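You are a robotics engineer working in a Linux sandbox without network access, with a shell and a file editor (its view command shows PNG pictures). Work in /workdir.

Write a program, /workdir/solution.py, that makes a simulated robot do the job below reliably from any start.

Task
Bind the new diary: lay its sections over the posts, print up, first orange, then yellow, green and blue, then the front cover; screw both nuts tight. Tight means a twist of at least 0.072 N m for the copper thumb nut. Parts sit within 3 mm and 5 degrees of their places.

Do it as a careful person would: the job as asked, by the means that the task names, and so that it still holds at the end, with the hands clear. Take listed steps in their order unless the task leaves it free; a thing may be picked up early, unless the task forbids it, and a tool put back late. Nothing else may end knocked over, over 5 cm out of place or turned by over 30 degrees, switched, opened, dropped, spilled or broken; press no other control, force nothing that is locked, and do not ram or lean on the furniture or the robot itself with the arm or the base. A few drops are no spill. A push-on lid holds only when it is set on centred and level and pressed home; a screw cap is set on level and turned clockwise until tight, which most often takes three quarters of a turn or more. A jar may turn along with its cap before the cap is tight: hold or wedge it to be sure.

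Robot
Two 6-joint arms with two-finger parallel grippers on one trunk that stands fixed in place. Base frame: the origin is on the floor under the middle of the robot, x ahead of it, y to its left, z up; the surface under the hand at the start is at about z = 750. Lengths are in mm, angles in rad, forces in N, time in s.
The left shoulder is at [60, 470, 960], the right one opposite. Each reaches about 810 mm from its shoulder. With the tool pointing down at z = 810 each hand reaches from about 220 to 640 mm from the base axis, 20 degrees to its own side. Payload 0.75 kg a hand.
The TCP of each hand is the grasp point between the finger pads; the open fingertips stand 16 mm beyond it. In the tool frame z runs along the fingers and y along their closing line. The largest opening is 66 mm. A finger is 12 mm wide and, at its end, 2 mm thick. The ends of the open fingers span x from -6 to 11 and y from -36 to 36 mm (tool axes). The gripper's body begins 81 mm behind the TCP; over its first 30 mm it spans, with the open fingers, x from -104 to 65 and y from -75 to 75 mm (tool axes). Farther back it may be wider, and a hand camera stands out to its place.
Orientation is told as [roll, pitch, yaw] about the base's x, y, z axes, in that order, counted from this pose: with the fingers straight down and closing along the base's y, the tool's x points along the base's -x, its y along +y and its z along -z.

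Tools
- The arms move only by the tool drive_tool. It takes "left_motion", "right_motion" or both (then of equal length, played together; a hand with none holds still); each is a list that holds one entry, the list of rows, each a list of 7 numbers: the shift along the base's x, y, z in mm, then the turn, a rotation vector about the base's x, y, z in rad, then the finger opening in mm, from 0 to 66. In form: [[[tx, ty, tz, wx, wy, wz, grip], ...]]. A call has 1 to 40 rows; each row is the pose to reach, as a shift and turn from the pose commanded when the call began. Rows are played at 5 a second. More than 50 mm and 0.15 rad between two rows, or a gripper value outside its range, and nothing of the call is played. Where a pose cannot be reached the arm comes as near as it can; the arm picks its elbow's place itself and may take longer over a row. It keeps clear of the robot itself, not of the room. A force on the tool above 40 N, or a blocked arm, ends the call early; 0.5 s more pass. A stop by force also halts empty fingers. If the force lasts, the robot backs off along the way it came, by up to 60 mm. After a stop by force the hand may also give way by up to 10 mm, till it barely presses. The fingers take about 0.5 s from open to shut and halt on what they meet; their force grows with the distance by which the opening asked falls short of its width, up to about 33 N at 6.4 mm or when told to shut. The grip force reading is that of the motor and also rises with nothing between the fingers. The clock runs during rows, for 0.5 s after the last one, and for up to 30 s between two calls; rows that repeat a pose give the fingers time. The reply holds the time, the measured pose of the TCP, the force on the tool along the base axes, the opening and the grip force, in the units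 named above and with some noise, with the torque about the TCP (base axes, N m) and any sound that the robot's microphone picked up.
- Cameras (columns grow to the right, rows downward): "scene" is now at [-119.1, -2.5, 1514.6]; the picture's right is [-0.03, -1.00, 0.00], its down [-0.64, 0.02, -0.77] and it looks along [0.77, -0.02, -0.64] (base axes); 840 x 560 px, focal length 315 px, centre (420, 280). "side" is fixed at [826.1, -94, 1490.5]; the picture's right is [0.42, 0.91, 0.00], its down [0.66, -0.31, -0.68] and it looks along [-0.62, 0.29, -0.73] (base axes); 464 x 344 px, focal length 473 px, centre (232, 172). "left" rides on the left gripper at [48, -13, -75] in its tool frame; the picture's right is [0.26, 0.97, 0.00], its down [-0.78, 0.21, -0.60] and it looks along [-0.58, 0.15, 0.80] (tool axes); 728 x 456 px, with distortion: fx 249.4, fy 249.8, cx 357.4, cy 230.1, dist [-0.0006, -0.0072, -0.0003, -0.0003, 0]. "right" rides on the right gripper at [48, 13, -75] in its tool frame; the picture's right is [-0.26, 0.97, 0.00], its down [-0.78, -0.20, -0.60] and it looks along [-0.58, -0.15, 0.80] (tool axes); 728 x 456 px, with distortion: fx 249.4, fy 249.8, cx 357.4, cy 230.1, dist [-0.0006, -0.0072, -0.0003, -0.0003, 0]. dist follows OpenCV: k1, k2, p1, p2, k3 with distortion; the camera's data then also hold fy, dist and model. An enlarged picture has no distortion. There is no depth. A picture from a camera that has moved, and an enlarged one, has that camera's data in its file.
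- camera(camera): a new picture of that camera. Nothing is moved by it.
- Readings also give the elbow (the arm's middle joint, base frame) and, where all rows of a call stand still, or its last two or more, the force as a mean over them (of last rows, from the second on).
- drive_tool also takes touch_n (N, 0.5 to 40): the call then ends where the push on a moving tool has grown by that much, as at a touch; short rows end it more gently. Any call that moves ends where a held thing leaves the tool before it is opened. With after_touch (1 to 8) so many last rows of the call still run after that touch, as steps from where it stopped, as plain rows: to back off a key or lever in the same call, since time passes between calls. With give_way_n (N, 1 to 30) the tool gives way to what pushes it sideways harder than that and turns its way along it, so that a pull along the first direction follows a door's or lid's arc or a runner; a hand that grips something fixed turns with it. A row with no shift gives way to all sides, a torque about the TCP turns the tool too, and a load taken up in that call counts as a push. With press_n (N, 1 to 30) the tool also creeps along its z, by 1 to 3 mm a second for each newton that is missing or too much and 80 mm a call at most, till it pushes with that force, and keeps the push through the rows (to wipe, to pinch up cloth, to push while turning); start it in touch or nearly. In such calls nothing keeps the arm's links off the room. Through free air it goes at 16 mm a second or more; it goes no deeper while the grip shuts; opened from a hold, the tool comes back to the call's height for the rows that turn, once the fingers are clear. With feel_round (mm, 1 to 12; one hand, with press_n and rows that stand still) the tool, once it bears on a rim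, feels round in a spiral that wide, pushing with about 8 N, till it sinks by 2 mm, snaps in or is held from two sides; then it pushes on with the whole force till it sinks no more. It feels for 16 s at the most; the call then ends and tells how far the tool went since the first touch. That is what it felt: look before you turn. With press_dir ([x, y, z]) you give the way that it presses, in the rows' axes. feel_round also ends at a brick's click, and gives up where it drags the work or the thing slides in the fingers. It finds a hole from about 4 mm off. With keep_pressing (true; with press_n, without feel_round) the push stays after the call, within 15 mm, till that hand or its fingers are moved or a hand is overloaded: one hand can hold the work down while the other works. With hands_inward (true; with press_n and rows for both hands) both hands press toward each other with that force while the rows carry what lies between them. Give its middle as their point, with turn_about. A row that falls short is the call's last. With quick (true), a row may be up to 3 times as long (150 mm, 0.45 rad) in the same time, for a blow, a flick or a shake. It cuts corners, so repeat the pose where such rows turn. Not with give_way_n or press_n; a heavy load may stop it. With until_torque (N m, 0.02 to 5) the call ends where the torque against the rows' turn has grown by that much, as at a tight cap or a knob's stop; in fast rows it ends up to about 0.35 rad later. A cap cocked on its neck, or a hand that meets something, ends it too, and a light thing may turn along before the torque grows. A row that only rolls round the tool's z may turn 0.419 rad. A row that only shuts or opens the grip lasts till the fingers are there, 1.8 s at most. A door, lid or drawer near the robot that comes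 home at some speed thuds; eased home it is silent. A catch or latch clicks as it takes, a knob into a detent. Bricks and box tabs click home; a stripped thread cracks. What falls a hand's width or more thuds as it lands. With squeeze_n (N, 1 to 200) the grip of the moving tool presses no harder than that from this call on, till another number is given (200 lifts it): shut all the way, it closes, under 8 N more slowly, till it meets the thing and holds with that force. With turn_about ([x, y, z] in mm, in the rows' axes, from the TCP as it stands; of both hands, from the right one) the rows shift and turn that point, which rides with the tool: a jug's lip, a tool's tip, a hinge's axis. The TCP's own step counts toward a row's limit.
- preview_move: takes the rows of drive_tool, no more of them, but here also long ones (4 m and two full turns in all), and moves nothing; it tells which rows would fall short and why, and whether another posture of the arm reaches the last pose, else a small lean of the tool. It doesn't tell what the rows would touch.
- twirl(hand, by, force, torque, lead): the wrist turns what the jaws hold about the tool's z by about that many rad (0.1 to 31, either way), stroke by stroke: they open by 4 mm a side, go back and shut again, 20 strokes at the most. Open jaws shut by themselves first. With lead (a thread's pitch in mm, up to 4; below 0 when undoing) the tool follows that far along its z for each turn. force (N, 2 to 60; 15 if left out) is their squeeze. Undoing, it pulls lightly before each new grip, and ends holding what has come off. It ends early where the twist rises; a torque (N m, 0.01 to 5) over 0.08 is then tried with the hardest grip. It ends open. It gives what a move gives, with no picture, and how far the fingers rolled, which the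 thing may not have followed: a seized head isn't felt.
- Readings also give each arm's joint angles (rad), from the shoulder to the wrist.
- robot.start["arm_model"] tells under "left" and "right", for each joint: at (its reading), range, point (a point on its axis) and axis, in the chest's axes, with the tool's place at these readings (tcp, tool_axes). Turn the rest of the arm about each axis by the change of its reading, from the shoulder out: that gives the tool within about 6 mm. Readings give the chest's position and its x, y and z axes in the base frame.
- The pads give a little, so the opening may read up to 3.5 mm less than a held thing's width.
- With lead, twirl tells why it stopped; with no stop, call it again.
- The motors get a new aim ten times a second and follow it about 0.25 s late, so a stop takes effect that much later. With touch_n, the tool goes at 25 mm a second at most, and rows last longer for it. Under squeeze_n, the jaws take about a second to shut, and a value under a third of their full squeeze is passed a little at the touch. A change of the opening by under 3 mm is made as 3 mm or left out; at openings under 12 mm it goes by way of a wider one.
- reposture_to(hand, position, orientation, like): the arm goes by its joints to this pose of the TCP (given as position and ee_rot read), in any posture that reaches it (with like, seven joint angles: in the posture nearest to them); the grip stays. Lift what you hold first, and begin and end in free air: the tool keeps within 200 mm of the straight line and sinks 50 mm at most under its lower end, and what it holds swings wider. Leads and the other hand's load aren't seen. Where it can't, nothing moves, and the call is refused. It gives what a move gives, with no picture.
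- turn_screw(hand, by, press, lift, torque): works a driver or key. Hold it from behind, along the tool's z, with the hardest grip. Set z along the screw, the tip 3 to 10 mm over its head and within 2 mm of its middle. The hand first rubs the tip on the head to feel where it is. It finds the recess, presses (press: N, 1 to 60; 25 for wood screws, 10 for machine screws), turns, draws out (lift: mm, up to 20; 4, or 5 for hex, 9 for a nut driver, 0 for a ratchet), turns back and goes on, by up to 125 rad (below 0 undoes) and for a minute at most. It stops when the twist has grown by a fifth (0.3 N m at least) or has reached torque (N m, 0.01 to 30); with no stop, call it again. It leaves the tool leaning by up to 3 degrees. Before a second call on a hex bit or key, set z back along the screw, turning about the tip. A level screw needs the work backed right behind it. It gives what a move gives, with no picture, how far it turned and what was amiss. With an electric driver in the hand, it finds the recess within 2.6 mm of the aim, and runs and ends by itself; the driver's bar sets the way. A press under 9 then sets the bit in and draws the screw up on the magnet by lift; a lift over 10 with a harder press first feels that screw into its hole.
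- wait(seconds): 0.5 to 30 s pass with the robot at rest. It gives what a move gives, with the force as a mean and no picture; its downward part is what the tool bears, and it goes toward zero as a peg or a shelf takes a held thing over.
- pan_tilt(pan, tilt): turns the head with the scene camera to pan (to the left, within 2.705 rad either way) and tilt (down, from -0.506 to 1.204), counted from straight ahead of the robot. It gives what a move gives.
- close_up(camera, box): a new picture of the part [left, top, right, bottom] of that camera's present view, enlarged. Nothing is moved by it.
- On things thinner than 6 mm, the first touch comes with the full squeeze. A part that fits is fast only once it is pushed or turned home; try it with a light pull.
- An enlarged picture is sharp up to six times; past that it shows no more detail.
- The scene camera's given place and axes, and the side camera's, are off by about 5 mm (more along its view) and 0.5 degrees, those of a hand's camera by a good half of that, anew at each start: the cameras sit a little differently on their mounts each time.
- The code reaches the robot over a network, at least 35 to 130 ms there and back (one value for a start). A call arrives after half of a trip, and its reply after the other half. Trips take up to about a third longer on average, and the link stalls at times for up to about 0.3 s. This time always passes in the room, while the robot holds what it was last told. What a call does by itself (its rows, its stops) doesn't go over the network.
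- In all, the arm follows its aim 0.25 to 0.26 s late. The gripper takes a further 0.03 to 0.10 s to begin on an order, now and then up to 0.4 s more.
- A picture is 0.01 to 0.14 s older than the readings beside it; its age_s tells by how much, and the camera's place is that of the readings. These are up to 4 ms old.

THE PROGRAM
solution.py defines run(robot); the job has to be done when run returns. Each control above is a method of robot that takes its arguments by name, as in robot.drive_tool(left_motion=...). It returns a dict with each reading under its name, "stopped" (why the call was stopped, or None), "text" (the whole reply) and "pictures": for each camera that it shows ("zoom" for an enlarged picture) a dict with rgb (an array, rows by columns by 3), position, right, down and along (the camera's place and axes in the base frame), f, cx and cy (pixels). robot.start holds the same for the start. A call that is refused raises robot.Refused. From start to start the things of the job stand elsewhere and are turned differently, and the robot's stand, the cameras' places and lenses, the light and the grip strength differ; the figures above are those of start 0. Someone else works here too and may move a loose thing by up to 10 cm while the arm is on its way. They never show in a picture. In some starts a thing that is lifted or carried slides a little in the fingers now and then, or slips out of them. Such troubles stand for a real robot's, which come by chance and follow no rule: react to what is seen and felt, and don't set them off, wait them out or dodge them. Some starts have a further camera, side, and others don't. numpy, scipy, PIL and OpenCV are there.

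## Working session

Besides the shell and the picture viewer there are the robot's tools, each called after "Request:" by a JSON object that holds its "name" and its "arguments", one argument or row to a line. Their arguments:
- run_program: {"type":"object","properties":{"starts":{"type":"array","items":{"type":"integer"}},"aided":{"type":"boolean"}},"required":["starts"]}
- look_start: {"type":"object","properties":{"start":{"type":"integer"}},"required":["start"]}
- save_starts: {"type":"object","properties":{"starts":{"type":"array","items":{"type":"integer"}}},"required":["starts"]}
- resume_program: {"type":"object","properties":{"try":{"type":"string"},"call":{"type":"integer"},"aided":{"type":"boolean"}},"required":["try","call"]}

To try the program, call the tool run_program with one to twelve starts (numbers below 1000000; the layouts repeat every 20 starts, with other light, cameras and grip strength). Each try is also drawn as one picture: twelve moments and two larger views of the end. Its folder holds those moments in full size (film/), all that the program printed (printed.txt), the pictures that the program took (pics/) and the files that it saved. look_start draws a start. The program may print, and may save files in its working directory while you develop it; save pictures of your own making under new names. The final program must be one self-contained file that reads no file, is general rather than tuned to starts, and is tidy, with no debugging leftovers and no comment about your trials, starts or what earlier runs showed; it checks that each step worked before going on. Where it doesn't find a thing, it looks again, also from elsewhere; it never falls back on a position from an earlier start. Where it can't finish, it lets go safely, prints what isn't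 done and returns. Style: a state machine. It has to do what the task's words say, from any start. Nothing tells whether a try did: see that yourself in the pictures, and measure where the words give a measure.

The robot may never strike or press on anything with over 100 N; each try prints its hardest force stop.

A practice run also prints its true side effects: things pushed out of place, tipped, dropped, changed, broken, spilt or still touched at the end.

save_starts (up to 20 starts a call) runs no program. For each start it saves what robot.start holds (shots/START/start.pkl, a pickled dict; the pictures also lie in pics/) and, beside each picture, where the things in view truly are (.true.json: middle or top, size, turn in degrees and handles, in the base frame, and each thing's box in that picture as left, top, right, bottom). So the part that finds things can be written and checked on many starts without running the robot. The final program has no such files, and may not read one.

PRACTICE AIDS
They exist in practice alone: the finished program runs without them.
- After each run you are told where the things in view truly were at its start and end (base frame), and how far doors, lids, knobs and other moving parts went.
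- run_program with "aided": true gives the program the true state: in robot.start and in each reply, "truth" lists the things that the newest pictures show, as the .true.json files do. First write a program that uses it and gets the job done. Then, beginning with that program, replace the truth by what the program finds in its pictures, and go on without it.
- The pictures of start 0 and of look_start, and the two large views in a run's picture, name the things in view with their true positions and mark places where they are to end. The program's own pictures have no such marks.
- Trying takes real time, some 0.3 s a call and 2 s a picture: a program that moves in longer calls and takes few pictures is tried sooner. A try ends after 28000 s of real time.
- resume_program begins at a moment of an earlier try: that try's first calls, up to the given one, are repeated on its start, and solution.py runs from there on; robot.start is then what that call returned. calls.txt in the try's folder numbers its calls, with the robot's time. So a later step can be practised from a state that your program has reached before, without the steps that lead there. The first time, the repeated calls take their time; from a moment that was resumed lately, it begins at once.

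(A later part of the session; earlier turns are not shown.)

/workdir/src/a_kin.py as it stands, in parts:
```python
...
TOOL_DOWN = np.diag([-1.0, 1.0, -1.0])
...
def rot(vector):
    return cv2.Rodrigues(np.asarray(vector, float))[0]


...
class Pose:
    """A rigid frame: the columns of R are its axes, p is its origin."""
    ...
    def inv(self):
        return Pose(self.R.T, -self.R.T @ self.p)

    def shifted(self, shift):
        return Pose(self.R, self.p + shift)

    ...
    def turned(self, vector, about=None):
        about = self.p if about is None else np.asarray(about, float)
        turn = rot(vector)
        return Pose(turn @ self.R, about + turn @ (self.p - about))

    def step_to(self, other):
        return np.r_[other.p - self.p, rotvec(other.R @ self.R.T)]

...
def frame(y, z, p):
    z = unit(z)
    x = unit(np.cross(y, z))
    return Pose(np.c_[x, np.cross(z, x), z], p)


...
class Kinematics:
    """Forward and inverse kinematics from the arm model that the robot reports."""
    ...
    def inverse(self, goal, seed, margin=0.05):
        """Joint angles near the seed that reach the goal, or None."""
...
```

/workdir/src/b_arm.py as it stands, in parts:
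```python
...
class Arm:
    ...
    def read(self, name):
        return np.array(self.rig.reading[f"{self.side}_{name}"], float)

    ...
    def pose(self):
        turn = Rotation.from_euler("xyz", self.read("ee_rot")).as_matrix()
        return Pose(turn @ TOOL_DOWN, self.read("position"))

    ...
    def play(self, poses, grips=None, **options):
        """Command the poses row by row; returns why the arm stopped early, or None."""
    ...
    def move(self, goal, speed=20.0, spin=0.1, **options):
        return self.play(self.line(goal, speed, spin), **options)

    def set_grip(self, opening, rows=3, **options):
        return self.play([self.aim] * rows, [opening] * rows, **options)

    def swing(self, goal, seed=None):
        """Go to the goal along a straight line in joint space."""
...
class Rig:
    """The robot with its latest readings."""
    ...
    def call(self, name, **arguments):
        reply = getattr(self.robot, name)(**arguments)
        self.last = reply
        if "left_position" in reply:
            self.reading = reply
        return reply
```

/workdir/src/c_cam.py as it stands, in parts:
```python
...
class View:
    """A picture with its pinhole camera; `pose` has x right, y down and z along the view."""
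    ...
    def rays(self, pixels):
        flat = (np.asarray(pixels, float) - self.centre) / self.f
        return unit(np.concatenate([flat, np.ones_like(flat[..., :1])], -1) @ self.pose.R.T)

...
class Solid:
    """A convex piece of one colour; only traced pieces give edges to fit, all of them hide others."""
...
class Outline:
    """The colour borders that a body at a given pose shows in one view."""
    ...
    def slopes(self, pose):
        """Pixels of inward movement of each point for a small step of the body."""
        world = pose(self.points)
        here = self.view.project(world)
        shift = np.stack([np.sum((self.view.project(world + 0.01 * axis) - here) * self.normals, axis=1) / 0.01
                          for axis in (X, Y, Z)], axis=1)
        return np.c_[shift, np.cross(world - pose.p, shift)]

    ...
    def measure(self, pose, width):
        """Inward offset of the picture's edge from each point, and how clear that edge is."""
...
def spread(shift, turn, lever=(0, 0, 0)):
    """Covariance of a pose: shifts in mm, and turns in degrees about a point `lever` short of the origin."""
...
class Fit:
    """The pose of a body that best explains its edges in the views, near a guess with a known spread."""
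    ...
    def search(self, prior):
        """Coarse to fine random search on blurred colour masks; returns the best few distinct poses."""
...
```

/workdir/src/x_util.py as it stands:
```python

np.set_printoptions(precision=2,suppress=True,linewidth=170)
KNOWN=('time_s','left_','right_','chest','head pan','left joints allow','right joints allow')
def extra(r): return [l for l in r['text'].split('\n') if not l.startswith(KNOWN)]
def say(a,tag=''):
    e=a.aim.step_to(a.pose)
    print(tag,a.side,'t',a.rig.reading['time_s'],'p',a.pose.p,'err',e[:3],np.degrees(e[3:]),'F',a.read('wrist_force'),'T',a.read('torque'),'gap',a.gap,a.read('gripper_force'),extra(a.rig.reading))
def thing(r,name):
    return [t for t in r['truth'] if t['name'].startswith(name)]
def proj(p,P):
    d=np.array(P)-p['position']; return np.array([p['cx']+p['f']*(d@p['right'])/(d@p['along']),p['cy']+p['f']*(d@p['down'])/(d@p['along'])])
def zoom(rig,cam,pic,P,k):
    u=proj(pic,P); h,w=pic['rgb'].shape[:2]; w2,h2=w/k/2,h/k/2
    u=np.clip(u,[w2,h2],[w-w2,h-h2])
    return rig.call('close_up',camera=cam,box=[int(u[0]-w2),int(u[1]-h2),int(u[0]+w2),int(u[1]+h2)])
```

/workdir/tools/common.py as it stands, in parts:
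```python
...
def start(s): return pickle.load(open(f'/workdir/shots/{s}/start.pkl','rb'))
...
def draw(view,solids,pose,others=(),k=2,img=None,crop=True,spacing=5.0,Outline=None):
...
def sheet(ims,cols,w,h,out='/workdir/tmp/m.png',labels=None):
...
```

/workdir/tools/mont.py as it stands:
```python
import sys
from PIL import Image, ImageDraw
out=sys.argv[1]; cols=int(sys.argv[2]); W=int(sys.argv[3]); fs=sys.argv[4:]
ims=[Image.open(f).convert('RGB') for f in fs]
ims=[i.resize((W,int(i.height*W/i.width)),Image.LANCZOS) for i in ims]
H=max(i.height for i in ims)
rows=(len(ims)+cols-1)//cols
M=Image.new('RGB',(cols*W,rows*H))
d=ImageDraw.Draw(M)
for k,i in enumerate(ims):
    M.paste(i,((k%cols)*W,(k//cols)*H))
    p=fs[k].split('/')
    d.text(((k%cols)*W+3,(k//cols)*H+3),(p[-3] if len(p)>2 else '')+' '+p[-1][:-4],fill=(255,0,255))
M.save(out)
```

```bash
cd /workdir; python3 - <<'E'
import sys; sys.path.insert(0,'tools')
from common import *
np.set_printoptions(precision=1)
log=pickle.load(open(sorted(glob.glob('runs/*/log.pkl'))[-1],'rb'))
J=[0,1,3,4,5,6]; q0=log[0][2]
for t,ti,qc,qm,e,F in log: print(t,ti,'cmd %.0f'%(1000*(qc-q0)[0]),'meas',1000*(qm-q0)[J],'e',e[:3])
exec(open('src/a_kin.py').read())
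out=pickle.load(open('tmp/cal.pkl','rb'))
for s in (0,8):
  d=start(s)
  for h in('left','right'):
    K=Kinematics(d['arm_model'][h],Pose(None,[0,0,960])); prev=None; E=[];S=[]
    for o in out:
        if o[0]!=s or o[1]!=h: continue
        q=np.array(o[2][h+'_joint angles']); qc=K.inverse(Pose(*o[8]),q,0)
        if prev is not None: E.append((qc-q)[J]*1000); S.append(np.sign(qc-prev)[J])
        prev=qc
    E=np.array(E);S=np.array(S)
    print(s,h,[ '%.0f±%.0f/%.0f±%.0f'%(np.median(E[S[:,j]>0,j]),E[S[:,j]>0,j].std(),np.median(E[S[:,j]<0,j]),E[S[:,j]<0,j].std()) for j in range(6)])
E
```

```text
arrive 12.2 cmd 0 meas [ 13.6 -19.8  18.   22.  -10.    6.7] e [-4.2  0.2  3.4]
wait 13.8 cmd -0 meas [ 12.8 -17.2  16.9  21.8  -6.6   6.2] e [-3.9  0.1  3.1]
wait 15.4 cmd -0 meas [ 13.8 -18.2  16.9  24.6  -8.9   4.7] e [-3.7  0.2  3.2]
wait 17.1 cmd -0 meas [ 13.9 -16.3  15.1  25.1  -6.9   4.5] e [-3.4  0.5  3.2]
wait 18.7 cmd -0 meas [ 13.8 -16.3  14.3  24.8  -7.6   4.9] e [-3.2  0.6  3.3]
hold 19.9 cmd 0 meas [ 13.6 -16.6  14.1  24.5  -8.    5.2] e [-3.1  0.6  3.4]
hold 21.2 cmd 0 meas [ 13.6 -16.4  13.5  24.5  -8.3   3.4] e [-3.   0.7  3.4]
step 22.3 cmd 3 meas [ 13.  -14.   12.9  28.   -3.2   2.5] e [-0.8  0.1  5.2]
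step 23.4 cmd 6 meas [ 12.1 -10.1  13.6  25.9   2.3   2.2] e [ 0.2 -0.3  5.7]
step 24.4 cmd 9 meas [14.  -4.5 13.8 35.   6.3  1.8] e [ 2.2 -0.8  5.6]
step 25.4 cmd 12 meas [14.  -4.7 15.4 32.7  5.9  6. ] e [ 3.  -1.   6.7]
step 26.5 cmd 15 meas [21.6 -0.6 20.4 41.8 11.9  9.3] e [ 1.7 -0.3  6.4]
step 27.5 cmd 18 meas [21.  -0.7 22.9 38.7 10.5 11.3] e [ 2.5 -0.9  7. ]
step 28.6 cmd 21 meas [26.3  4.4 26.7 47.5 17.5 11.9] e [ 2.2 -0.8  6.6]
step 29.6 cmd 24 meas [25.6  4.2 30.5 41.4 18.6 23.2] e [ 2.1 -1.3  7.3]
step 30.6 cmd 27 meas [31.2  6.6 33.3 52.3 17.9 22.9] e [ 2.7 -1.   7.2]
step 31.8 cmd 30 meas [35.2 13.3 36.9 58.1 28.6 24.1] e [ 2.3 -1.1  6.8]
step 32.8 cmd 33 meas [39.3 13.8 38.4 57.  28.6 26.6] e [ 1.7 -0.1  7.7]
step 33.9 cmd 36 meas [39.2 15.5 40.3 59.7 28.6 33.3] e [ 3.3 -0.8  8. ]
step 34.9 cmd 33 meas [39.7 16.4 40.6 59.3 29.8 32.9] e [ 1.3 -0.7  6.1]
step 35.9 cmd 30 meas [39.6 15.8 41.5 54.5 27.6 33.2] e [-1.1 -0.4  4. ]
step 37.0 cmd 27 meas [38.7 16.1 40.7 49.2 21.8 32.9] e [-2.9 -0.1  1.2]
step 38.0 cmd 24 meas [38.5 16.2 40.1 52.1 21.  32.3] e [-3.8 -0.3 -0.5]
step 39.0 cmd 21 meas [34.1 15.9 39.1 42.9 18.9 28.4] e [-4.9 -0.7 -2.3]
step 40.1 cmd 18 meas [32.8 16.  35.5 44.3 10.5 25.5] e [-4.7 -0.6 -4.6]
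step 41.1 cmd 15 meas [33.3 16.2 34.6 49.5 11.2 14.3] e [-5.4 -0.5 -5.8]
step 42.1 cmd 12 meas [26.6 16.5 27.3 40.   8.  13.9] e [-4.3 -0.5 -6.5]
step 43.2 cmd 9 meas [21.4 15.1 22.5 27.8  4.9 15. ] e [-4.7 -0.2 -7. ]
step 44.2 cmd 6 meas [21.1 10.2 21.6 29.  -0.5  8.2] e [-5.4  0.1 -7.1]
step 45.3 cmd 3 meas [15.4  6.3 18.  20.2 -4.1 11.1] e [-5.1 -0.2 -6.7]
step 46.3 cmd 0 meas [15.2  5.5 17.5 22.5 -3.7  1.9] e [-6.  -0.1 -7.7]
wait 49.9 cmd 0 meas [15.5  5.4 15.8 25.3 -1.7 -0.2] e [-5.3  0.1 -6.7]
wait 53.6 cmd 0 meas [14.7  2.8 14.8 24.2 -3.7  1.7] e [-4.8  0.2 -5.6]
dither 58.6 cmd -0 meas [ 7.1 -9.6  9.2 25.1 -8.2 -0.9] e [ 0.2 -1.   1.3]
dither 63.7 cmd 3 meas [10.3 -1.3 11.9 26.7 -5.5  2.9] e [-0.3 -1.  -1.3]
dither 68.7 cmd 6 meas [17.3 -2.4 22.1 40.  -2.1  1. ] e [-1.5 -1.6 -1. ]
dither 73.8 cmd 9 meas [20.2  4.2 19.3 33.   2.5  9.5] e [-2.   0.  -1.1]
0 left ['2±3/-7±4', '5±3/-17±9', '-3±12/-20±5', '6±31/5±10', '9±5/6±18', '-3±16/-15±32']
0 right ['9±8/5±3', '-2±9/-8±8', '9±14/4±15', '-13±6/-11±30', '-16±18/-11±21', '12±13/12±29']
8 left ['-1±3/-5±5', '6±6/-13±9', '3±12/-18±6', '6±48/13±10', '12±7/5±19', '-9±22/-14±48']
8 right ['7±9/1±2', '2±7/-2±6', '9±13/12±12', '-10±5/-14±33', '-20±16/-21±16', '9±15/13±30']
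```

```bash
cd /workdir; cat > tmp/e3.py <<'E'
import pickle
def run(robot):
    rig=Rig(robot); L,R=rig.left,rig.right; s=robot.start
    c=np.array(thing(s,'back cover')[0]['centre']); c[2]=900
    a=np.radians(25)
    g=Pose(None,c)@frame(Z,[np.sin(a),np.cos(a),0],[-10,-44,0])
    q=R.kin.inverse(g,[0.6,0.4,0,2,1.5,1,-1]); print(q)
    R.move(R.aim.shifted([0,-50,30]))
    R.swing(g.shifted(Z*60),q); log=[]
    def rec(tag):
        qc=R.kin.inverse(R.aim,R.joints,0); qm=R.kin.inverse(R.pose,R.joints,0)
        log.append((tag,rig.reading['time_s'],qc,qm,R.aim.step_to(R.pose),R.joints))
    def absolute(g):
        rig.call('reposture_to',hand='right',position=list(map(float,g.p)),orientation=list(map(float,Rotation.from_matrix(g.R@TOOL_DOWN).as_euler('xyz'))),like=list(map(float,R.joints))); R.aim=g; print(extra(rig.last))
    absolute(g)
    rec('abs')
    for i in range(5): rig.call('wait',seconds=0.5); rec('wait')
    for i in range(1,7): R.play([g.shifted(-Z*1.5*i)]*2); rec('down')
    for rep in range(5):
        R.move(g.shifted([-8,0,25]),10); R.move(g,4); rec('appr')
    for rep in range(3):
        R.move(g.shifted([8,0,-25]),10); R.move(g,4); rec('back')
    for rep in range(3):
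        R.move(g.shifted([-8,0,25]),10); absolute(g); rec('abs')
    pickle.dump(log,open('log.pkl','wb'))
E
cat src/a_kin.py src/b_arm.py src/c_cam.py src/x_util.py tmp/e3.py > solution.py
```

```text
(no output)
```

Request:
{"name": "run_program", "arguments": {
  "starts": [0],
  "aided": true
}}

```text
start 0: the program ran to its end; ended at 57 s after 37 calls; force stops 0; side effects: none; picture: runs/007_start0/film.png
truly, at the start (base frame, mm): orange diary section middle [389.0, 193.0, 810.0], turned -93.0 degrees; yellow diary section middle [394.0, 307.0, 810.0], turned -93.0 degrees; green diary section middle [387.0, 155.0, 810.0], turned -93.0 degrees; blue diary section middle [392.0, 269.0, 810.0], turned -93.0 degrees; front cover middle [390.0, 231.0, 812.0], turned 87.0 degrees; copper thumb nut middle [494.0, 171.0, 755.0], turned -21.0 degrees; copper thumb nut middle [372.0, 65.0, 755.0], turned -143.0 degrees; back cover middle [405.0, -47.0, 816.0], turned -90.0 degrees; binding cradle middle [405.0, -46.0, 776.0], turned -90.0 degrees; letter sorter middle [390.0, 231.0, 770.0], turned -93.0 degrees; red travel brush middle [377.0, 498.0, 811.0], turned -90.0 degrees; blue travel brush middle [433.0, 498.0, 811.0], turned -90.0 degrees; january card middle [574.0, -105.0, 750.0], turned -98.0 degrees; ink pad lid middle [584.0, 250.0, 765.0], turned to -0.0 degrees (shut 0.0, open 175.0); swatch card middle [582.0, 25.0, 750.0], turned -79.0 degrees; ink pad middle [585.0, 250.0, 756.0], turned -90.0 degrees
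truly, at the end (base frame, mm): orange diary section middle [389.0, 193.0, 810.0], turned -93.0 degrees; yellow diary section middle [394.0, 307.0, 810.0], turned -93.0 degrees; green diary section middle [387.0, 155.0, 810.0], turned -93.0 degrees; blue diary section middle [392.0, 269.0, 810.0], turned -93.0 degrees; front cover middle [390.0, 231.0, 812.0], turned 87.0 degrees; copper thumb nut middle [494.0, 171.0, 755.0], turned -21.0 degrees; copper thumb nut middle [372.0, 65.0, 755.0], turned -143.0 degrees; back cover middle [405.0, -47.0, 816.0], turned -90.0 degrees; binding cradle middle [405.0, -46.0, 776.0], turned -90.0 degrees; january card middle [574.0, -105.0, 750.0], turned -98.0 degrees; swatch card middle [582.0, 25.0, 750.0], turned -79.0 degrees; letter sorter middle [390.0, 231.0, 770.0], turned -93.0 degrees; pencil middle [555.0, -320.0, 754.0], turned -87.0 degrees; red travel brush middle [377.0, 498.0, 811.0], turned -90.0 degrees; blue travel brush middle [433.0, 498.0, 811.0], turned -90.0 degrees; rubber stamp middle [610.0, 140.0, 781.0], turned -59.0 degrees
truly, parts that move: ink pad lid turns from 0 (shut) to 175 (open) degrees: -0 at the start, -0 to -0 on the way, -0 at the end
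[ 0.67  0.57  0.    2.21  2.65  1.25 -1.4 ]
[]
[]
[]
[]
```

```bash
cd /workdir; python3 - <<'E'
import sys; sys.path.insert(0,'tools')
from common import *
np.set_printoptions(precision=1)
log=pickle.load(open(sorted(glob.glob('runs/*/log.pkl'))[-1],'rb'))
J=[0,1,3,4,5,6]; q0=log[0][2]
for t,ti,qc,qm,e,qr in log: print(t,ti,'ik',1000*(qm-qc)[J],'read',np.round(1000*(qr-qc)[J]).astype(int),'e',e[:3],e[3:]*1000)
E
```

```text
abs 11.8 ik [ 6.3  6.3 13.   1.6 -6.9  6.9] read [ 5  7 13  1 -7  8] e [-5.1 -0.7 -8.1] [-14.8  24.5   3.5]
wait 12.9 ik [ 5.7  8.3 11.7  1.3 -5.2  6.6] read [ 5  8 12  1 -5  6] e [-4.8 -0.7 -8.4] [-13.9  24.1   3.5]
wait 14.1 ik [ 5.3  8.1 11.2  0.8 -5.7  7.1] read [ 5  8 12  1 -5  6] e [-4.6 -0.7 -8.3] [-13.9  24.1   3.5]
wait 15.2 ik [ 5.6  9.9  9.6  1.6 -3.6  6.8] read [ 5  8 12  1 -3  6] e [-4.4 -0.4 -8.3] [-12.1  23.3   3.5]
wait 16.3 ik [ 5.4  9.6  9.4  1.3 -4.   7.1] read [ 5  8 10  1 -3  6] e [-4.3 -0.4 -8.2] [-12.1  23.3   3.5]
wait 17.5 ik [ 5.   9.8  8.8  0.8 -4.3  7.4] read [ 5  8 10  1 -3  6] e [-4.1 -0.4 -8.2] [-12.1  23.3   3.5]
down 18.5 ik [ 4.9  8.2 10.1  0.6 -4.6  7.6] read [ 5  9 11  0 -6  7] e [-4.3 -0.6 -7.8] [-12.1  23.3   3.5]
down 19.6 ik [ 4.9  6.7 10.9  0.6 -5.2  5.9] read [ 3  7 10  0 -5  7] e [-4.4 -0.7 -7.4] [-13.   21.5   3.5]
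down 20.6 ik [ 3.8  9.9  8.9 -2.9 -5.6  8.4] read [ 3 11  9 -1 -6  7] e [-4.3 -0.6 -8.6] [-14.   24.1   5.5]
down 21.6 ik [ 3.2  5.7 10.3 -1.5 -6.3  9.3] read [ 3  5 10 -3 -5  9] e [-3.9 -1.  -7. ] [-12.1  23.3   3.5]
down 22.7 ik [ 3.   7.8 11.7 -1.2 -3.2  7.6] read [ 1  7 11 -2 -5  8] e [-4.3 -1.4 -7.8] [-12.1  23.3   3.5]
down 23.7 ik [ 3.   6.  11.7 -1.4 -4.9  8.5] read [ 1  5 12 -3 -5  8] e [-4.2 -1.3 -7.2] [-12.1  23.3   3.5]
appr 27.2 ik [ 7.5  7.7 14.3  3.5 -3.6  5. ] read [ 6  8 15  1 -3  6] e [-5.7 -0.7 -8.5] [-13.9  24.1   3.5]
appr 30.5 ik [ 7.8  9.2 12.8  3.9 -3.8  4. ] read [ 6 10 13  2 -3  6] e [-5.5 -0.4 -8.8] [-14.4  23.2   3.5]
appr 33.8 ik [ 7.2  7.4 12.4  2.9 -5.6  6.3] read [ 6  8 12  1 -5  6] e [-5.2 -0.4 -8.2] [-13.9  24.1   3.5]
appr 37.1 ik [ 6.1  7.  12.6  1.7 -5.6  6.7] read [ 5  7 12  1 -5  8] e [-5.  -0.7 -8.1] [-13.9  24.1   3.5]
appr 40.4 ik [ 7.2  6.  15.   3.1 -4.6  5.7] read [ 6  5 15  2 -5  6] e [-5.7 -0.8 -8. ] [-13.9  24.1   3.5]
back 43.6 ik [-5.5 31.5 -2.8 -1.7  2.1 -3.4] read [-6 31 -2 -3  0 -2] e [  0.7  -2.5 -14.5] [-17.7  18.2  -3.6]
back 47.0 ik [-7.3 30.7 -2.4 -3.8  1.1 -2.6] read [-8 31 -2 -5  0 -2] e [  1.   -3.  -14.5] [-18.6  18.7  -3.6]
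back 50.2 ik [-8.5 33.4 -2.9 -4.5  4.1 -3.4] read [-9 33 -2 -5  2 -2] e [  1.2  -3.3 -15.1] [-17.7  18.2  -3.6]
abs 52.4 ik [ 6.2  7.6 12.7  1.8 -6.   7.4] read [ 6  7 13  1 -5  6] e [-5.1 -0.7 -8.5] [-14.4  25.4   3.5]
abs 54.6 ik [ 8.   5.4 15.7  3.7 -5.6  7.4] read [ 6  5 15  2 -5  6] e [-6.  -0.7 -8.1] [-14.   26.3   3.5]
abs 56.8 ik [ 6.9  6.6 15.   2.5 -6.   6.6] read [ 6  7 15  1 -5  6] e [-5.7 -0.9 -8.6] [-15.3  25.9   3.5]
```

```bash
cd /workdir; cat > tmp/v7.py <<'E'
import sys,time; sys.path.insert(0,'tools')
from common import *
for f in ['a_kin','c_cam','d_shapes']: exec(open(f'src/{f}.py').read())
from scipy.optimize import least_squares
def tview(d,h):
    v=View(d['pictures'][h]); T=Pose(Rotation.from_euler('xyz',d[h+'_ee_rot']).as_matrix()@TOOL_DOWN,d[h+'_position']); v.pose=T.inv()@v.pose; return v
v=tview(start(7),'right')
for u,y in [((273,194),-33),((283,211),-33),((247,400),-33),((436,153),33),((437,175),33),((520,350),33)]:
    r=v.rays(u); print(u,v.pose.p+r*(y-v.pose.p[1])/r[1])
def corners(x,g,s):
    a,b,t,zt,A,B,T=x
    return np.array([(xx,s*(g+yy),z) for z,xs,th in ((zt,(-a,b),t),(-20,(-A,B),T)) for xx in xs for yy in (0,th)])
x=np.array([6,6,2,16,13,13,14.])
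V=[(tview(d,h),d[h+'_finger_gap']/2) for d in map(start,range(20)) for h in ('left','right')]
for it in range(4):
    data=[];Q=[];P=[]
    for v,g in V:
        S=[Solid(corners(x,g,s),'black') for s in (-1,1)]+[Solid([(xx,s*(g+yy),z) for xx in(-25,25) for yy in(-1,30) for z in(-19,-50)],'black',False) for s in (-1,1)]
        f=Fit([v],S,Pose(),spread(2.5,0.3,-v.pose.p),spacing=3); Q.append(f.quality); P.append(Pose().step_to(f.pose))
        o=Outline(v,S,f.pose,(),3); d,cl=o.measure(f.pose,5 if it<2 else 2.5); ok=cl>0.5
        p=o.points[ok]; J=o.slopes(f.pose)[ok]
        w=(p[:,2]+20)/(x[3]+20); s=np.sign(p[:,1])
        fx=(p[:,0]+w*x[0]+(1-w)*x[4])/(w*(x[0]+x[1])+(1-w)*(x[4]+x[5])); fy=(abs(p[:,1])-g)/(w*x[2]+(1-w)*x[6])
        Js=np.c_[-J[:,0]*w*(1-fx),J[:,0]*w*fx,J[:,1]*s*w*fy,J[:,2]*w,-J[:,0]*(1-w)*(1-fx),J[:,0]*(1-w)*fx,J[:,1]*s*(1-w)*fy]
        data.append((J,Js,d[ok],np.linalg.cholesky(f.stiffness).T))
        if it==3 and len(Q)<3: (ims:=globals().setdefault('ims',[])).append(draw(v,S,f.pose,Outline=Outline,k=3))
    P=np.array(P)
    def res(y):
        r=[]
        for i,(J,Js,d,L) in enumerate(data):
            st=y[7+6*i:13+6*i]; e=d-J@st-Js@y[:7]; r+=[np.sign(e)*np.sqrt(np.log1p(e*e)),L@(P[i]+st)]
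        return np.concatenate(r+[y[:7]*0.3])
    y=least_squares(res,np.zeros(7+6*len(V)),x_scale='jac',max_nfev=8).x; x=x+y[:7]; print(x,np.mean(Q),np.min(Q),P.mean(0)[:3],P.std(0)[:3])
print(P[[0,1,16,17]][:,:3]); sheet(ims,2,700,300)
E
python3 tmp/v7.py
```

```text
(273, 194) [  8.32 -33.    18.09]
(283, 211) [ -0.93 -33.    19.02]
(247, 400) [-16.48 -33.   -48.6 ]
(436, 153) [10.26 33.   13.88]
(437, 175) [ 0.98 33.   15.03]
(520, 350) [ -9.72  33.   -47.83]
[ 5.01  5.14  1.69 16.99 11.85 14.21 12.6 ] 0.6841076330317793 0.5179829069229938 [ 4.51 -0.2  -3.17] [2.6  2.04 2.39]
[ 4.27  5.83  1.17 16.39 10.81 15.62  8.5 ] 0.7930037845679705 0.47490280975301546 [ 4.03 -0.21 -1.21] [2.64 1.94 2.3 ]
[ 3.38  6.76  1.09 15.88  9.86 16.37  8.26] 0.8257098751739941 0.5272338428227223 [ 3.47 -0.11 -0.52] [2.73 2.06 2.47]
[ 2.49  7.64  1.19 15.79  8.96 17.29  8.04] 0.8273961820718426 0.5427511884883155 [ 2.61 -0.11 -0.07] [2.73 2.05 2.49]
[[ 5.43 -2.52 -2.96]
 [ 5.9   3.09 -0.92]
 [ 3.43 -3.51  0.49]
 [ 0.54  1.88  0.22]]
```

View /workdir/tmp/m.png

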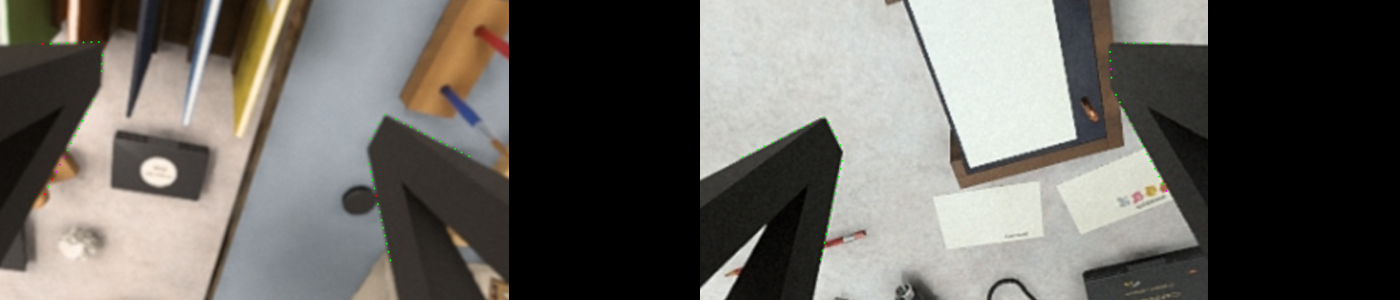

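```bash
cd /workdir; cat > tmp/e4.py <<'E'
def run(robot):
    rig=Rig(robot); L,R=rig.left,rig.right; s=robot.start
    c=np.array(thing(s,'back cover')[0]['centre']); c[2]=822
    def absolute(A,g,q):
        rig.call('reposture_to',hand=A.side,position=list(map(float,g.p)),orientation=list(map(float,Rotation.from_matrix(g.R@TOOL_DOWN).as_euler('xyz'))),like=list(map(float,q))); A.aim=g; print(rig.reading['time_s'],A.joints,extra(rig.last))
    def pv(A,poses):
        print('  ',robot.preview_move(**{A.side+'_motion':[[[*map(float,A.aim.step_to(p)),10] for p in poses]]})['text'][:420])
    sc=s['pictures']['scene']; sd=s['pictures']['side']
    absolute(L,Pose(TOOL_DOWN,[250,380,1050]),L.joints)
    for a,fl,seed in ((25,1,[0.6,0.4,0,2,2.2,1,-1.4]),(0,-1,[0.6,0.4,0,2,2.2,1,1.8])):
        a=np.radians(a)
        g=(Pose(None,c)@frame(Z*fl,[np.sin(a),np.cos(a),0],[-15,-44,0])).turned([-np.radians(10),0,0])
        q=R.kin.inverse(g,seed); print(q)
        absolute(R,g.shifted(Z*100),q)
        pv(R,[g.shifted(Z*z) for z in (40,20,10,0)]+[g.shifted(-X*x) for x in (10,20,30,40)])
        zoom(rig,'scene',sc,g.p+[0,-100,100],3); rig.call('camera',camera='side')
    t=thing(s,'orange')[0]; Rz=rot(Z*np.radians(t['yaw']+90)); b=np.radians(50)
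    S=Pose(Rz@np.c_[-X,-Z,-Y],t['centre'])
    g=S@frame(-Z,[-np.sin(b),np.cos(b),0],[62,-40,0])
    absolute(L,g.shifted(Z*130),L.kin.inverse(g,L.joints))
    pv(L,[g.shifted(Z*z) for z in (40,20,10,0,-10,-20,-30,-40)])
    g=Pose(TOOL_DOWN,[300,0,768])
    pv(L,[g.shifted(Z*200),g]+[g.shifted(-X*x) for x in (20,40,60,80,100)])
E
cat src/a_kin.py src/b_arm.py src/c_cam.py src/x_util.py tmp/e4.py > solution.py
```

```text
(no output)
```

Request:
{"name": "run_program", "arguments": {
  "starts": [11],
  "aided": true
}}

```text
start 11: the program ran to its end; ended at 12 s after 12 calls; force stops 0; side effects: none; picture: runs/008_start11/film.png
truly, at the start (base frame, mm): orange diary section middle [312.0, 67.0, 810.0], turned -92.0 degrees; yellow diary section middle [316.0, 181.0, 810.0], turned -92.0 degrees; green diary section middle [311.0, 29.0, 810.0], turned -92.0 degrees; blue diary section middle [315.0, 143.0, 810.0], turned -92.0 degrees; front cover middle [314.0, 105.0, 812.0], turned 88.0 degrees; copper thumb nut middle [321.0, -34.0, 755.0], turned -41.0 degrees; copper thumb nut middle [250.0, -42.0, 755.0], turned 155.0 degrees; back cover middle [305.0, -147.0, 816.0], turned -90.0 degrees; binding cradle middle [305.0, -146.0, 776.0], turned -90.0 degrees; letter sorter middle [314.0, 105.0, 770.0], turned -92.0 degrees; swatch card middle [482.0, -75.0, 750.0], turned -79.0 degrees; january card middle [474.0, -205.0, 750.0], turned -98.0 degrees; rubber stamp middle [510.0, 40.0, 781.0], turned -59.0 degrees; ink pad lid middle [484.0, 150.0, 765.0], turned to -0.0 degrees (shut 0.0, open 175.0); ink pad middle [485.0, 150.0, 756.0], turned -90.0 degrees; red travel brush middle [277.0, 398.0, 811.0], turned -90.0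 degrees
truly, at the end (base frame, mm): orange diary section middle [312.0, 67.0, 810.0], turned -92.0 degrees; yellow diary section middle [316.0, 181.0, 810.0], turned -92.0 degrees; green diary section middle [311.0, 29.0, 810.0], turned -92.0 degrees; blue diary section middle [315.0, 143.0, 810.0], turned -92.0 degrees; front cover middle [314.0, 105.0, 812.0], turned 88.0 degrees; copper thumb nut middle [321.0, -34.0, 755.0], turned -41.0 degrees; copper thumb nut middle [250.0, -42.0, 755.0], turned 155.0 degrees; back cover middle [305.0, -147.0, 816.0], turned -90.0 degrees; binding cradle middle [305.0, -146.0, 776.0], turned -90.0 degrees; letter sorter middle [314.0, 105.0, 770.0], turned -92.0 degrees; january card middle [474.0, -205.0, 750.0], turned -98.0 degrees; swatch card middle [482.0, -75.0, 750.0], turned -79.0 degrees; ink pad lid middle [484.0, 150.0, 765.0], turned to -0.0 degrees (shut 0.0, open 175.0); ink pad middle [485.0, 150.0, 756.0], turned -90.0 degrees; rubber stamp middle [510.0, 40.0, 781.0], turned -59.0 degrees; pencil middle [455.0, -420.0, 754.0], turned -87.0 degrees
truly, parts that move: ink pad lid turns from 0 (shut) to 175 (open) degrees: -0 at the start, -0 to -0 on the way, -0 at the end
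1.7 [ 0.45 -0.48  0.    2.07  0.    1.57  0.44] []
[ 0.61  0.72  0.    2.64  2.62  1.61 -1.76]
5.4 [ 0.61  0.19  0.    2.74  2.58  1.22 -1.52] []
   right hand would fall short: row 5, 6, 7, 8 (row 5: the arm would meet the robot's body; short by 5.0 mm and 0.0 rad; no clear posture reaches the last pose from here; it does with the tool turned by [-0.244, 0.105, -0.017] rad about the base axes)
[0.34 0.68 0.   2.43 1.91 1.39 1.6 ]
9.1 [0.35 0.26 0.   2.52 1.82 1.28 1.93] []
   right hand would fall short: row 4, 5, 6, 7, 8 (row 4: the arm would meet the robot's body; short by 12.0 mm and 0.0 rad; no clear posture reaches the last pose from here; it does with the tool turned by [-0.262, 0.0, 0.0] rad about the base axes)
11.5 [ 1.48  0.24  0.    1.8  -0.94  1.2   1.84] []
   left hand would fall short: row 6, 7, 8 (row 6: the arm would meet the robot's body; short by 5.0 mm and 0.0 rad; no clear posture reaches the last pose from here; it does with the tool turned by [-0.227, 0.384, -0.279] rad about the base axes)
   left hand would fall short: row 7 (row 7: the arm would meet the robot's body; short by 6.0 mm and 0.0 rad; no clear posture reaches the last pose from here; it does with the tool turned by [-0.192, 0.192, 0.0] rad about the base axes)
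```

```bash
cd /workdir; python3 tools/mont.py tmp/m.png 2 600 $(ls runs/008_start11/pics/*.png | grep -v 000_)
```

```text
(no output)
```

View /workdir/tmp/m.png

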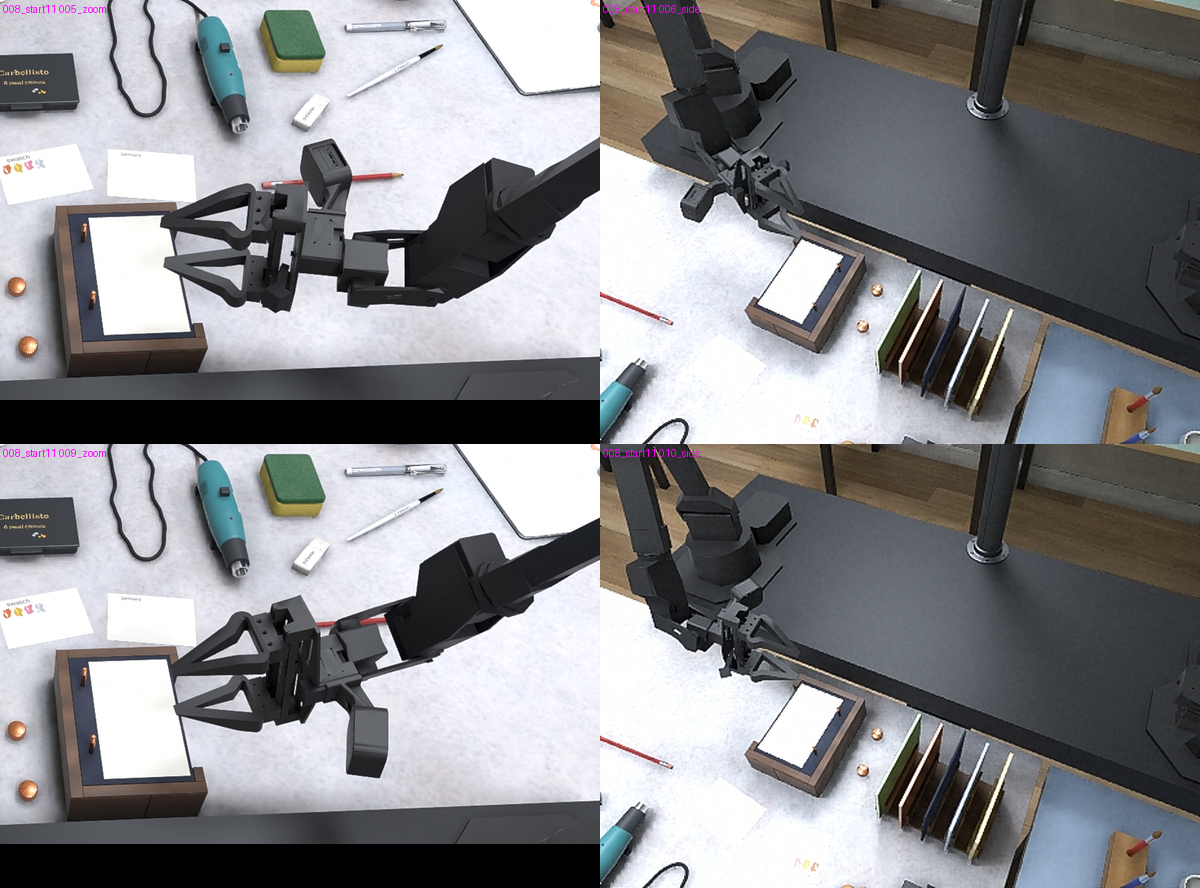

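```bash
cd /workdir; cat > tmp/e4.py <<'E'
import re
def run(robot):
    rig=Rig(robot); L,R=rig.left,rig.right; s=robot.start
    c=np.array(thing(s,'back cover')[0]['centre']); c[2]=822
    def absolute(A,g,q):
        rig.call('reposture_to',hand=A.side,position=list(map(float,g.p)),orientation=list(map(float,Rotation.from_matrix(g.R@TOOL_DOWN).as_euler('xyz'))),like=list(map(float,q))); A.aim=g
    why=set()
    def pv(A,f,vals):
        t=robot.preview_move(**{A.side+'_motion':[[[*map(float,A.aim.step_to(f(v))),A.grip] for v in vals]]})['text']
        m=re.search(r'row (\d+)',t)
        if m: why.add(re.search(r'row \d+: ([^;]*)',t).group(1))
        return vals[int(m.group(1))-1] if m else None
    GR=lambda a,u,fl=1: frame(Z*fl,[np.sin(np.radians(a)),np.cos(np.radians(a)),0],[u,-44,0])
    GL=lambda b: frame(-Z,[-np.sin(np.radians(b)),np.cos(np.radians(b)),0],[63,-41,0])
    L.set_grip(5); R.set_grip(20)
    absolute(L,Pose(TOOL_DOWN,[250,380,1050]),L.joints)
    q0=R.joints
    H=Pose(np.c_[Y,-Z,-X],[380,0,990])
    for b in (40,50,60):
        absolute(R,(H@GR(25,-90)),q0)
        absolute(L,H@GL(b),[0.67,0.26,0,1.73,0.98,0.83,-1.48])
        print('handover b',b,[(a,pv(R,lambda u:H@GR(a,u),list(range(-90,60,5)))) for a in (5,15,25,35)])
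    absolute(L,Pose(TOOL_DOWN,[250,380,1050]),[0.45,-0.48,0,2.07,0,1.57,0.44])
    P=lambda a,u,z,t=10:(Pose(None,[c[0],c[1],z])@GR(a,u)).turned([-np.radians(t),0,0])
    absolute(R,P(25,-15,920),[0.61,0.19,0,2.74,2.58,1.22,-1.52])
    for a in (5,15,25,35):
        print('place a',a,[(u,pv(R,lambda z:P(a,u,z),list(range(880,800,-4)))) for u in (0,-15,-30,-45,-60)])
    t=thing(s,'orange')[0]; Rz=rot(Z*np.radians(t['yaw']+90))
    S=Pose(Rz@np.c_[-X,-Z,-Y],t['centre'])
    absolute(L,(S@GL(50)).shifted(Z*130),[1.48,0.24,0,1.8,-0.94,1.2,1.84])
    for b in (40,45,50,55,60):
        print('sorter b',b,[(x,pv(L,lambda z:(S@GL(b)).shifted([x,0,z]),list(range(40,-40,-4)))) for x in (-20,0,20,40,60,80)])
    print(why)
E
cat src/a_kin.py src/b_arm.py src/c_cam.py src/x_util.py tmp/e4.py > solution.py
```

```text
(no output)
```

Request:
{"name": "run_program", "arguments": {
  "starts": [11],
  "aided": true
}}

```text
start 11: the program ran to its end; ended at 29 s after 74 calls; force stops 0; side effects: none; picture: runs/009_start11/film.png
truly, at the start (base frame, mm): orange diary section middle [312.0, 67.0, 810.0], turned -92.0 degrees; yellow diary section middle [316.0, 181.0, 810.0], turned -92.0 degrees; green diary section middle [311.0, 29.0, 810.0], turned -92.0 degrees; blue diary section middle [315.0, 143.0, 810.0], turned -92.0 degrees; front cover middle [314.0, 105.0, 812.0], turned 88.0 degrees; copper thumb nut middle [321.0, -34.0, 755.0], turned -41.0 degrees; copper thumb nut middle [250.0, -42.0, 755.0], turned 155.0 degrees; back cover middle [305.0, -147.0, 816.0], turned -90.0 degrees; binding cradle middle [305.0, -146.0, 776.0], turned -90.0 degrees; letter sorter middle [314.0, 105.0, 770.0], turned -92.0 degrees; swatch card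 middle [482.0, -75.0, 750.0], turned -79.0 degrees; january card middle [474.0, -205.0, 750.0], turned -98.0 degrees; rubber stamp middle [510.0, 40.0, 781.0], turned -59.0 degrees; ink pad lid middle [484.0, 150.0, 765.0], turned to -0.0 degrees (shut 0.0, open 175.0); ink pad middle [485.0, 150.0, 756.0], turned -90.0 degrees; red travel brush middle [277.0, 398.0, 811.0], turned -90.0 degrees
truly, at the end (base frame, mm): orange diary section middle [312.0, 67.0, 810.0], turned -92.0 degrees; yellow diary section middle [316.0, 181.0, 810.0], turned -92.0 degrees; green diary section middle [311.0, 29.0, 810.0], turned -92.0 degrees; blue diary section middle [315.0, 143.0, 810.0], turned -92.0 degrees; front cover middle [314.0, 105.0, 812.0], turned 88.0 degrees; copper thumb nut middle [321.0, -34.0, 755.0], turned -41.0 degrees; copper thumb nut middle [250.0, -42.0, 755.0], turned 155.0 degrees; back cover middle [305.0, -147.0, 816.0], turned -90.0 degrees; binding cradle middle [305.0, -146.0, 776.0], turned -90.0 degrees; letter sorter middle [314.0, 105.0, 770.0], turned -92.0 degrees; january card middle [474.0, -205.0, 750.0], turned -98.0 degrees; swatch card middle [482.0, -75.0, 750.0], turned -79.0 degrees; ink pad lid middle [484.0, 150.0, 765.0], turned to -0.0 degrees (shut 0.0, open 175.0); ink pad middle [485.0, 150.0, 756.0], turned -90.0 degrees; rubber stamp middle [510.0, 40.0, 781.0], turned -59.0 degrees; pencil middle [455.0, -420.0, 754.0], turned -87.0 degrees
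truly, parts that move: ink pad lid turns from 0 (shut) to 175 (open) degrees: -0 at the start, -0 to -0 on the way, -0 at the end
handover b 40 [(5, -10), (15, 25), (25, None), (35, None)]
handover b 50 [(5, -10), (15, 25), (25, None), (35, None)]
handover b 60 [(5, -10), (15, 25), (25, None), (35, None)]
place a 5 [(0, None), (-15, None), (-30, None), (-45, None), (-60, 808)]
place a 15 [(0, None), (-15, None), (-30, None), (-45, 808), (-60, 832)]
place a 25 [(0, None), (-15, 808), (-30, 828), (-45, 840), (-60, 844)]
place a 35 [(0, 824), (-15, 840), (-30, 844), (-45, 880), (-60, 880)]
sorter b 40 [(-20, -36), (0, -36), (20, None), (40, None), (60, None), (80, None)]
sorter b 45 [(-20, -28), (0, -28), (20, -32), (40, None), (60, None), (80, None)]
sorter b 50 [(-20, -20), (0, -20), (20, -24), (40, None), (60, None), (80, None)]
sorter b 55 [(-20, -12), (0, -12), (20, -12), (40, None), (60, None), (80, None)]
sorter b 60 [(-20, -4), (0, -4), (20, -4), (40, None), (60, None), (80, None)]
{'the arm is stretched', 'joint 4 at its end (1 is at the shoulder)', "the arm would meet the robot's body"}
```

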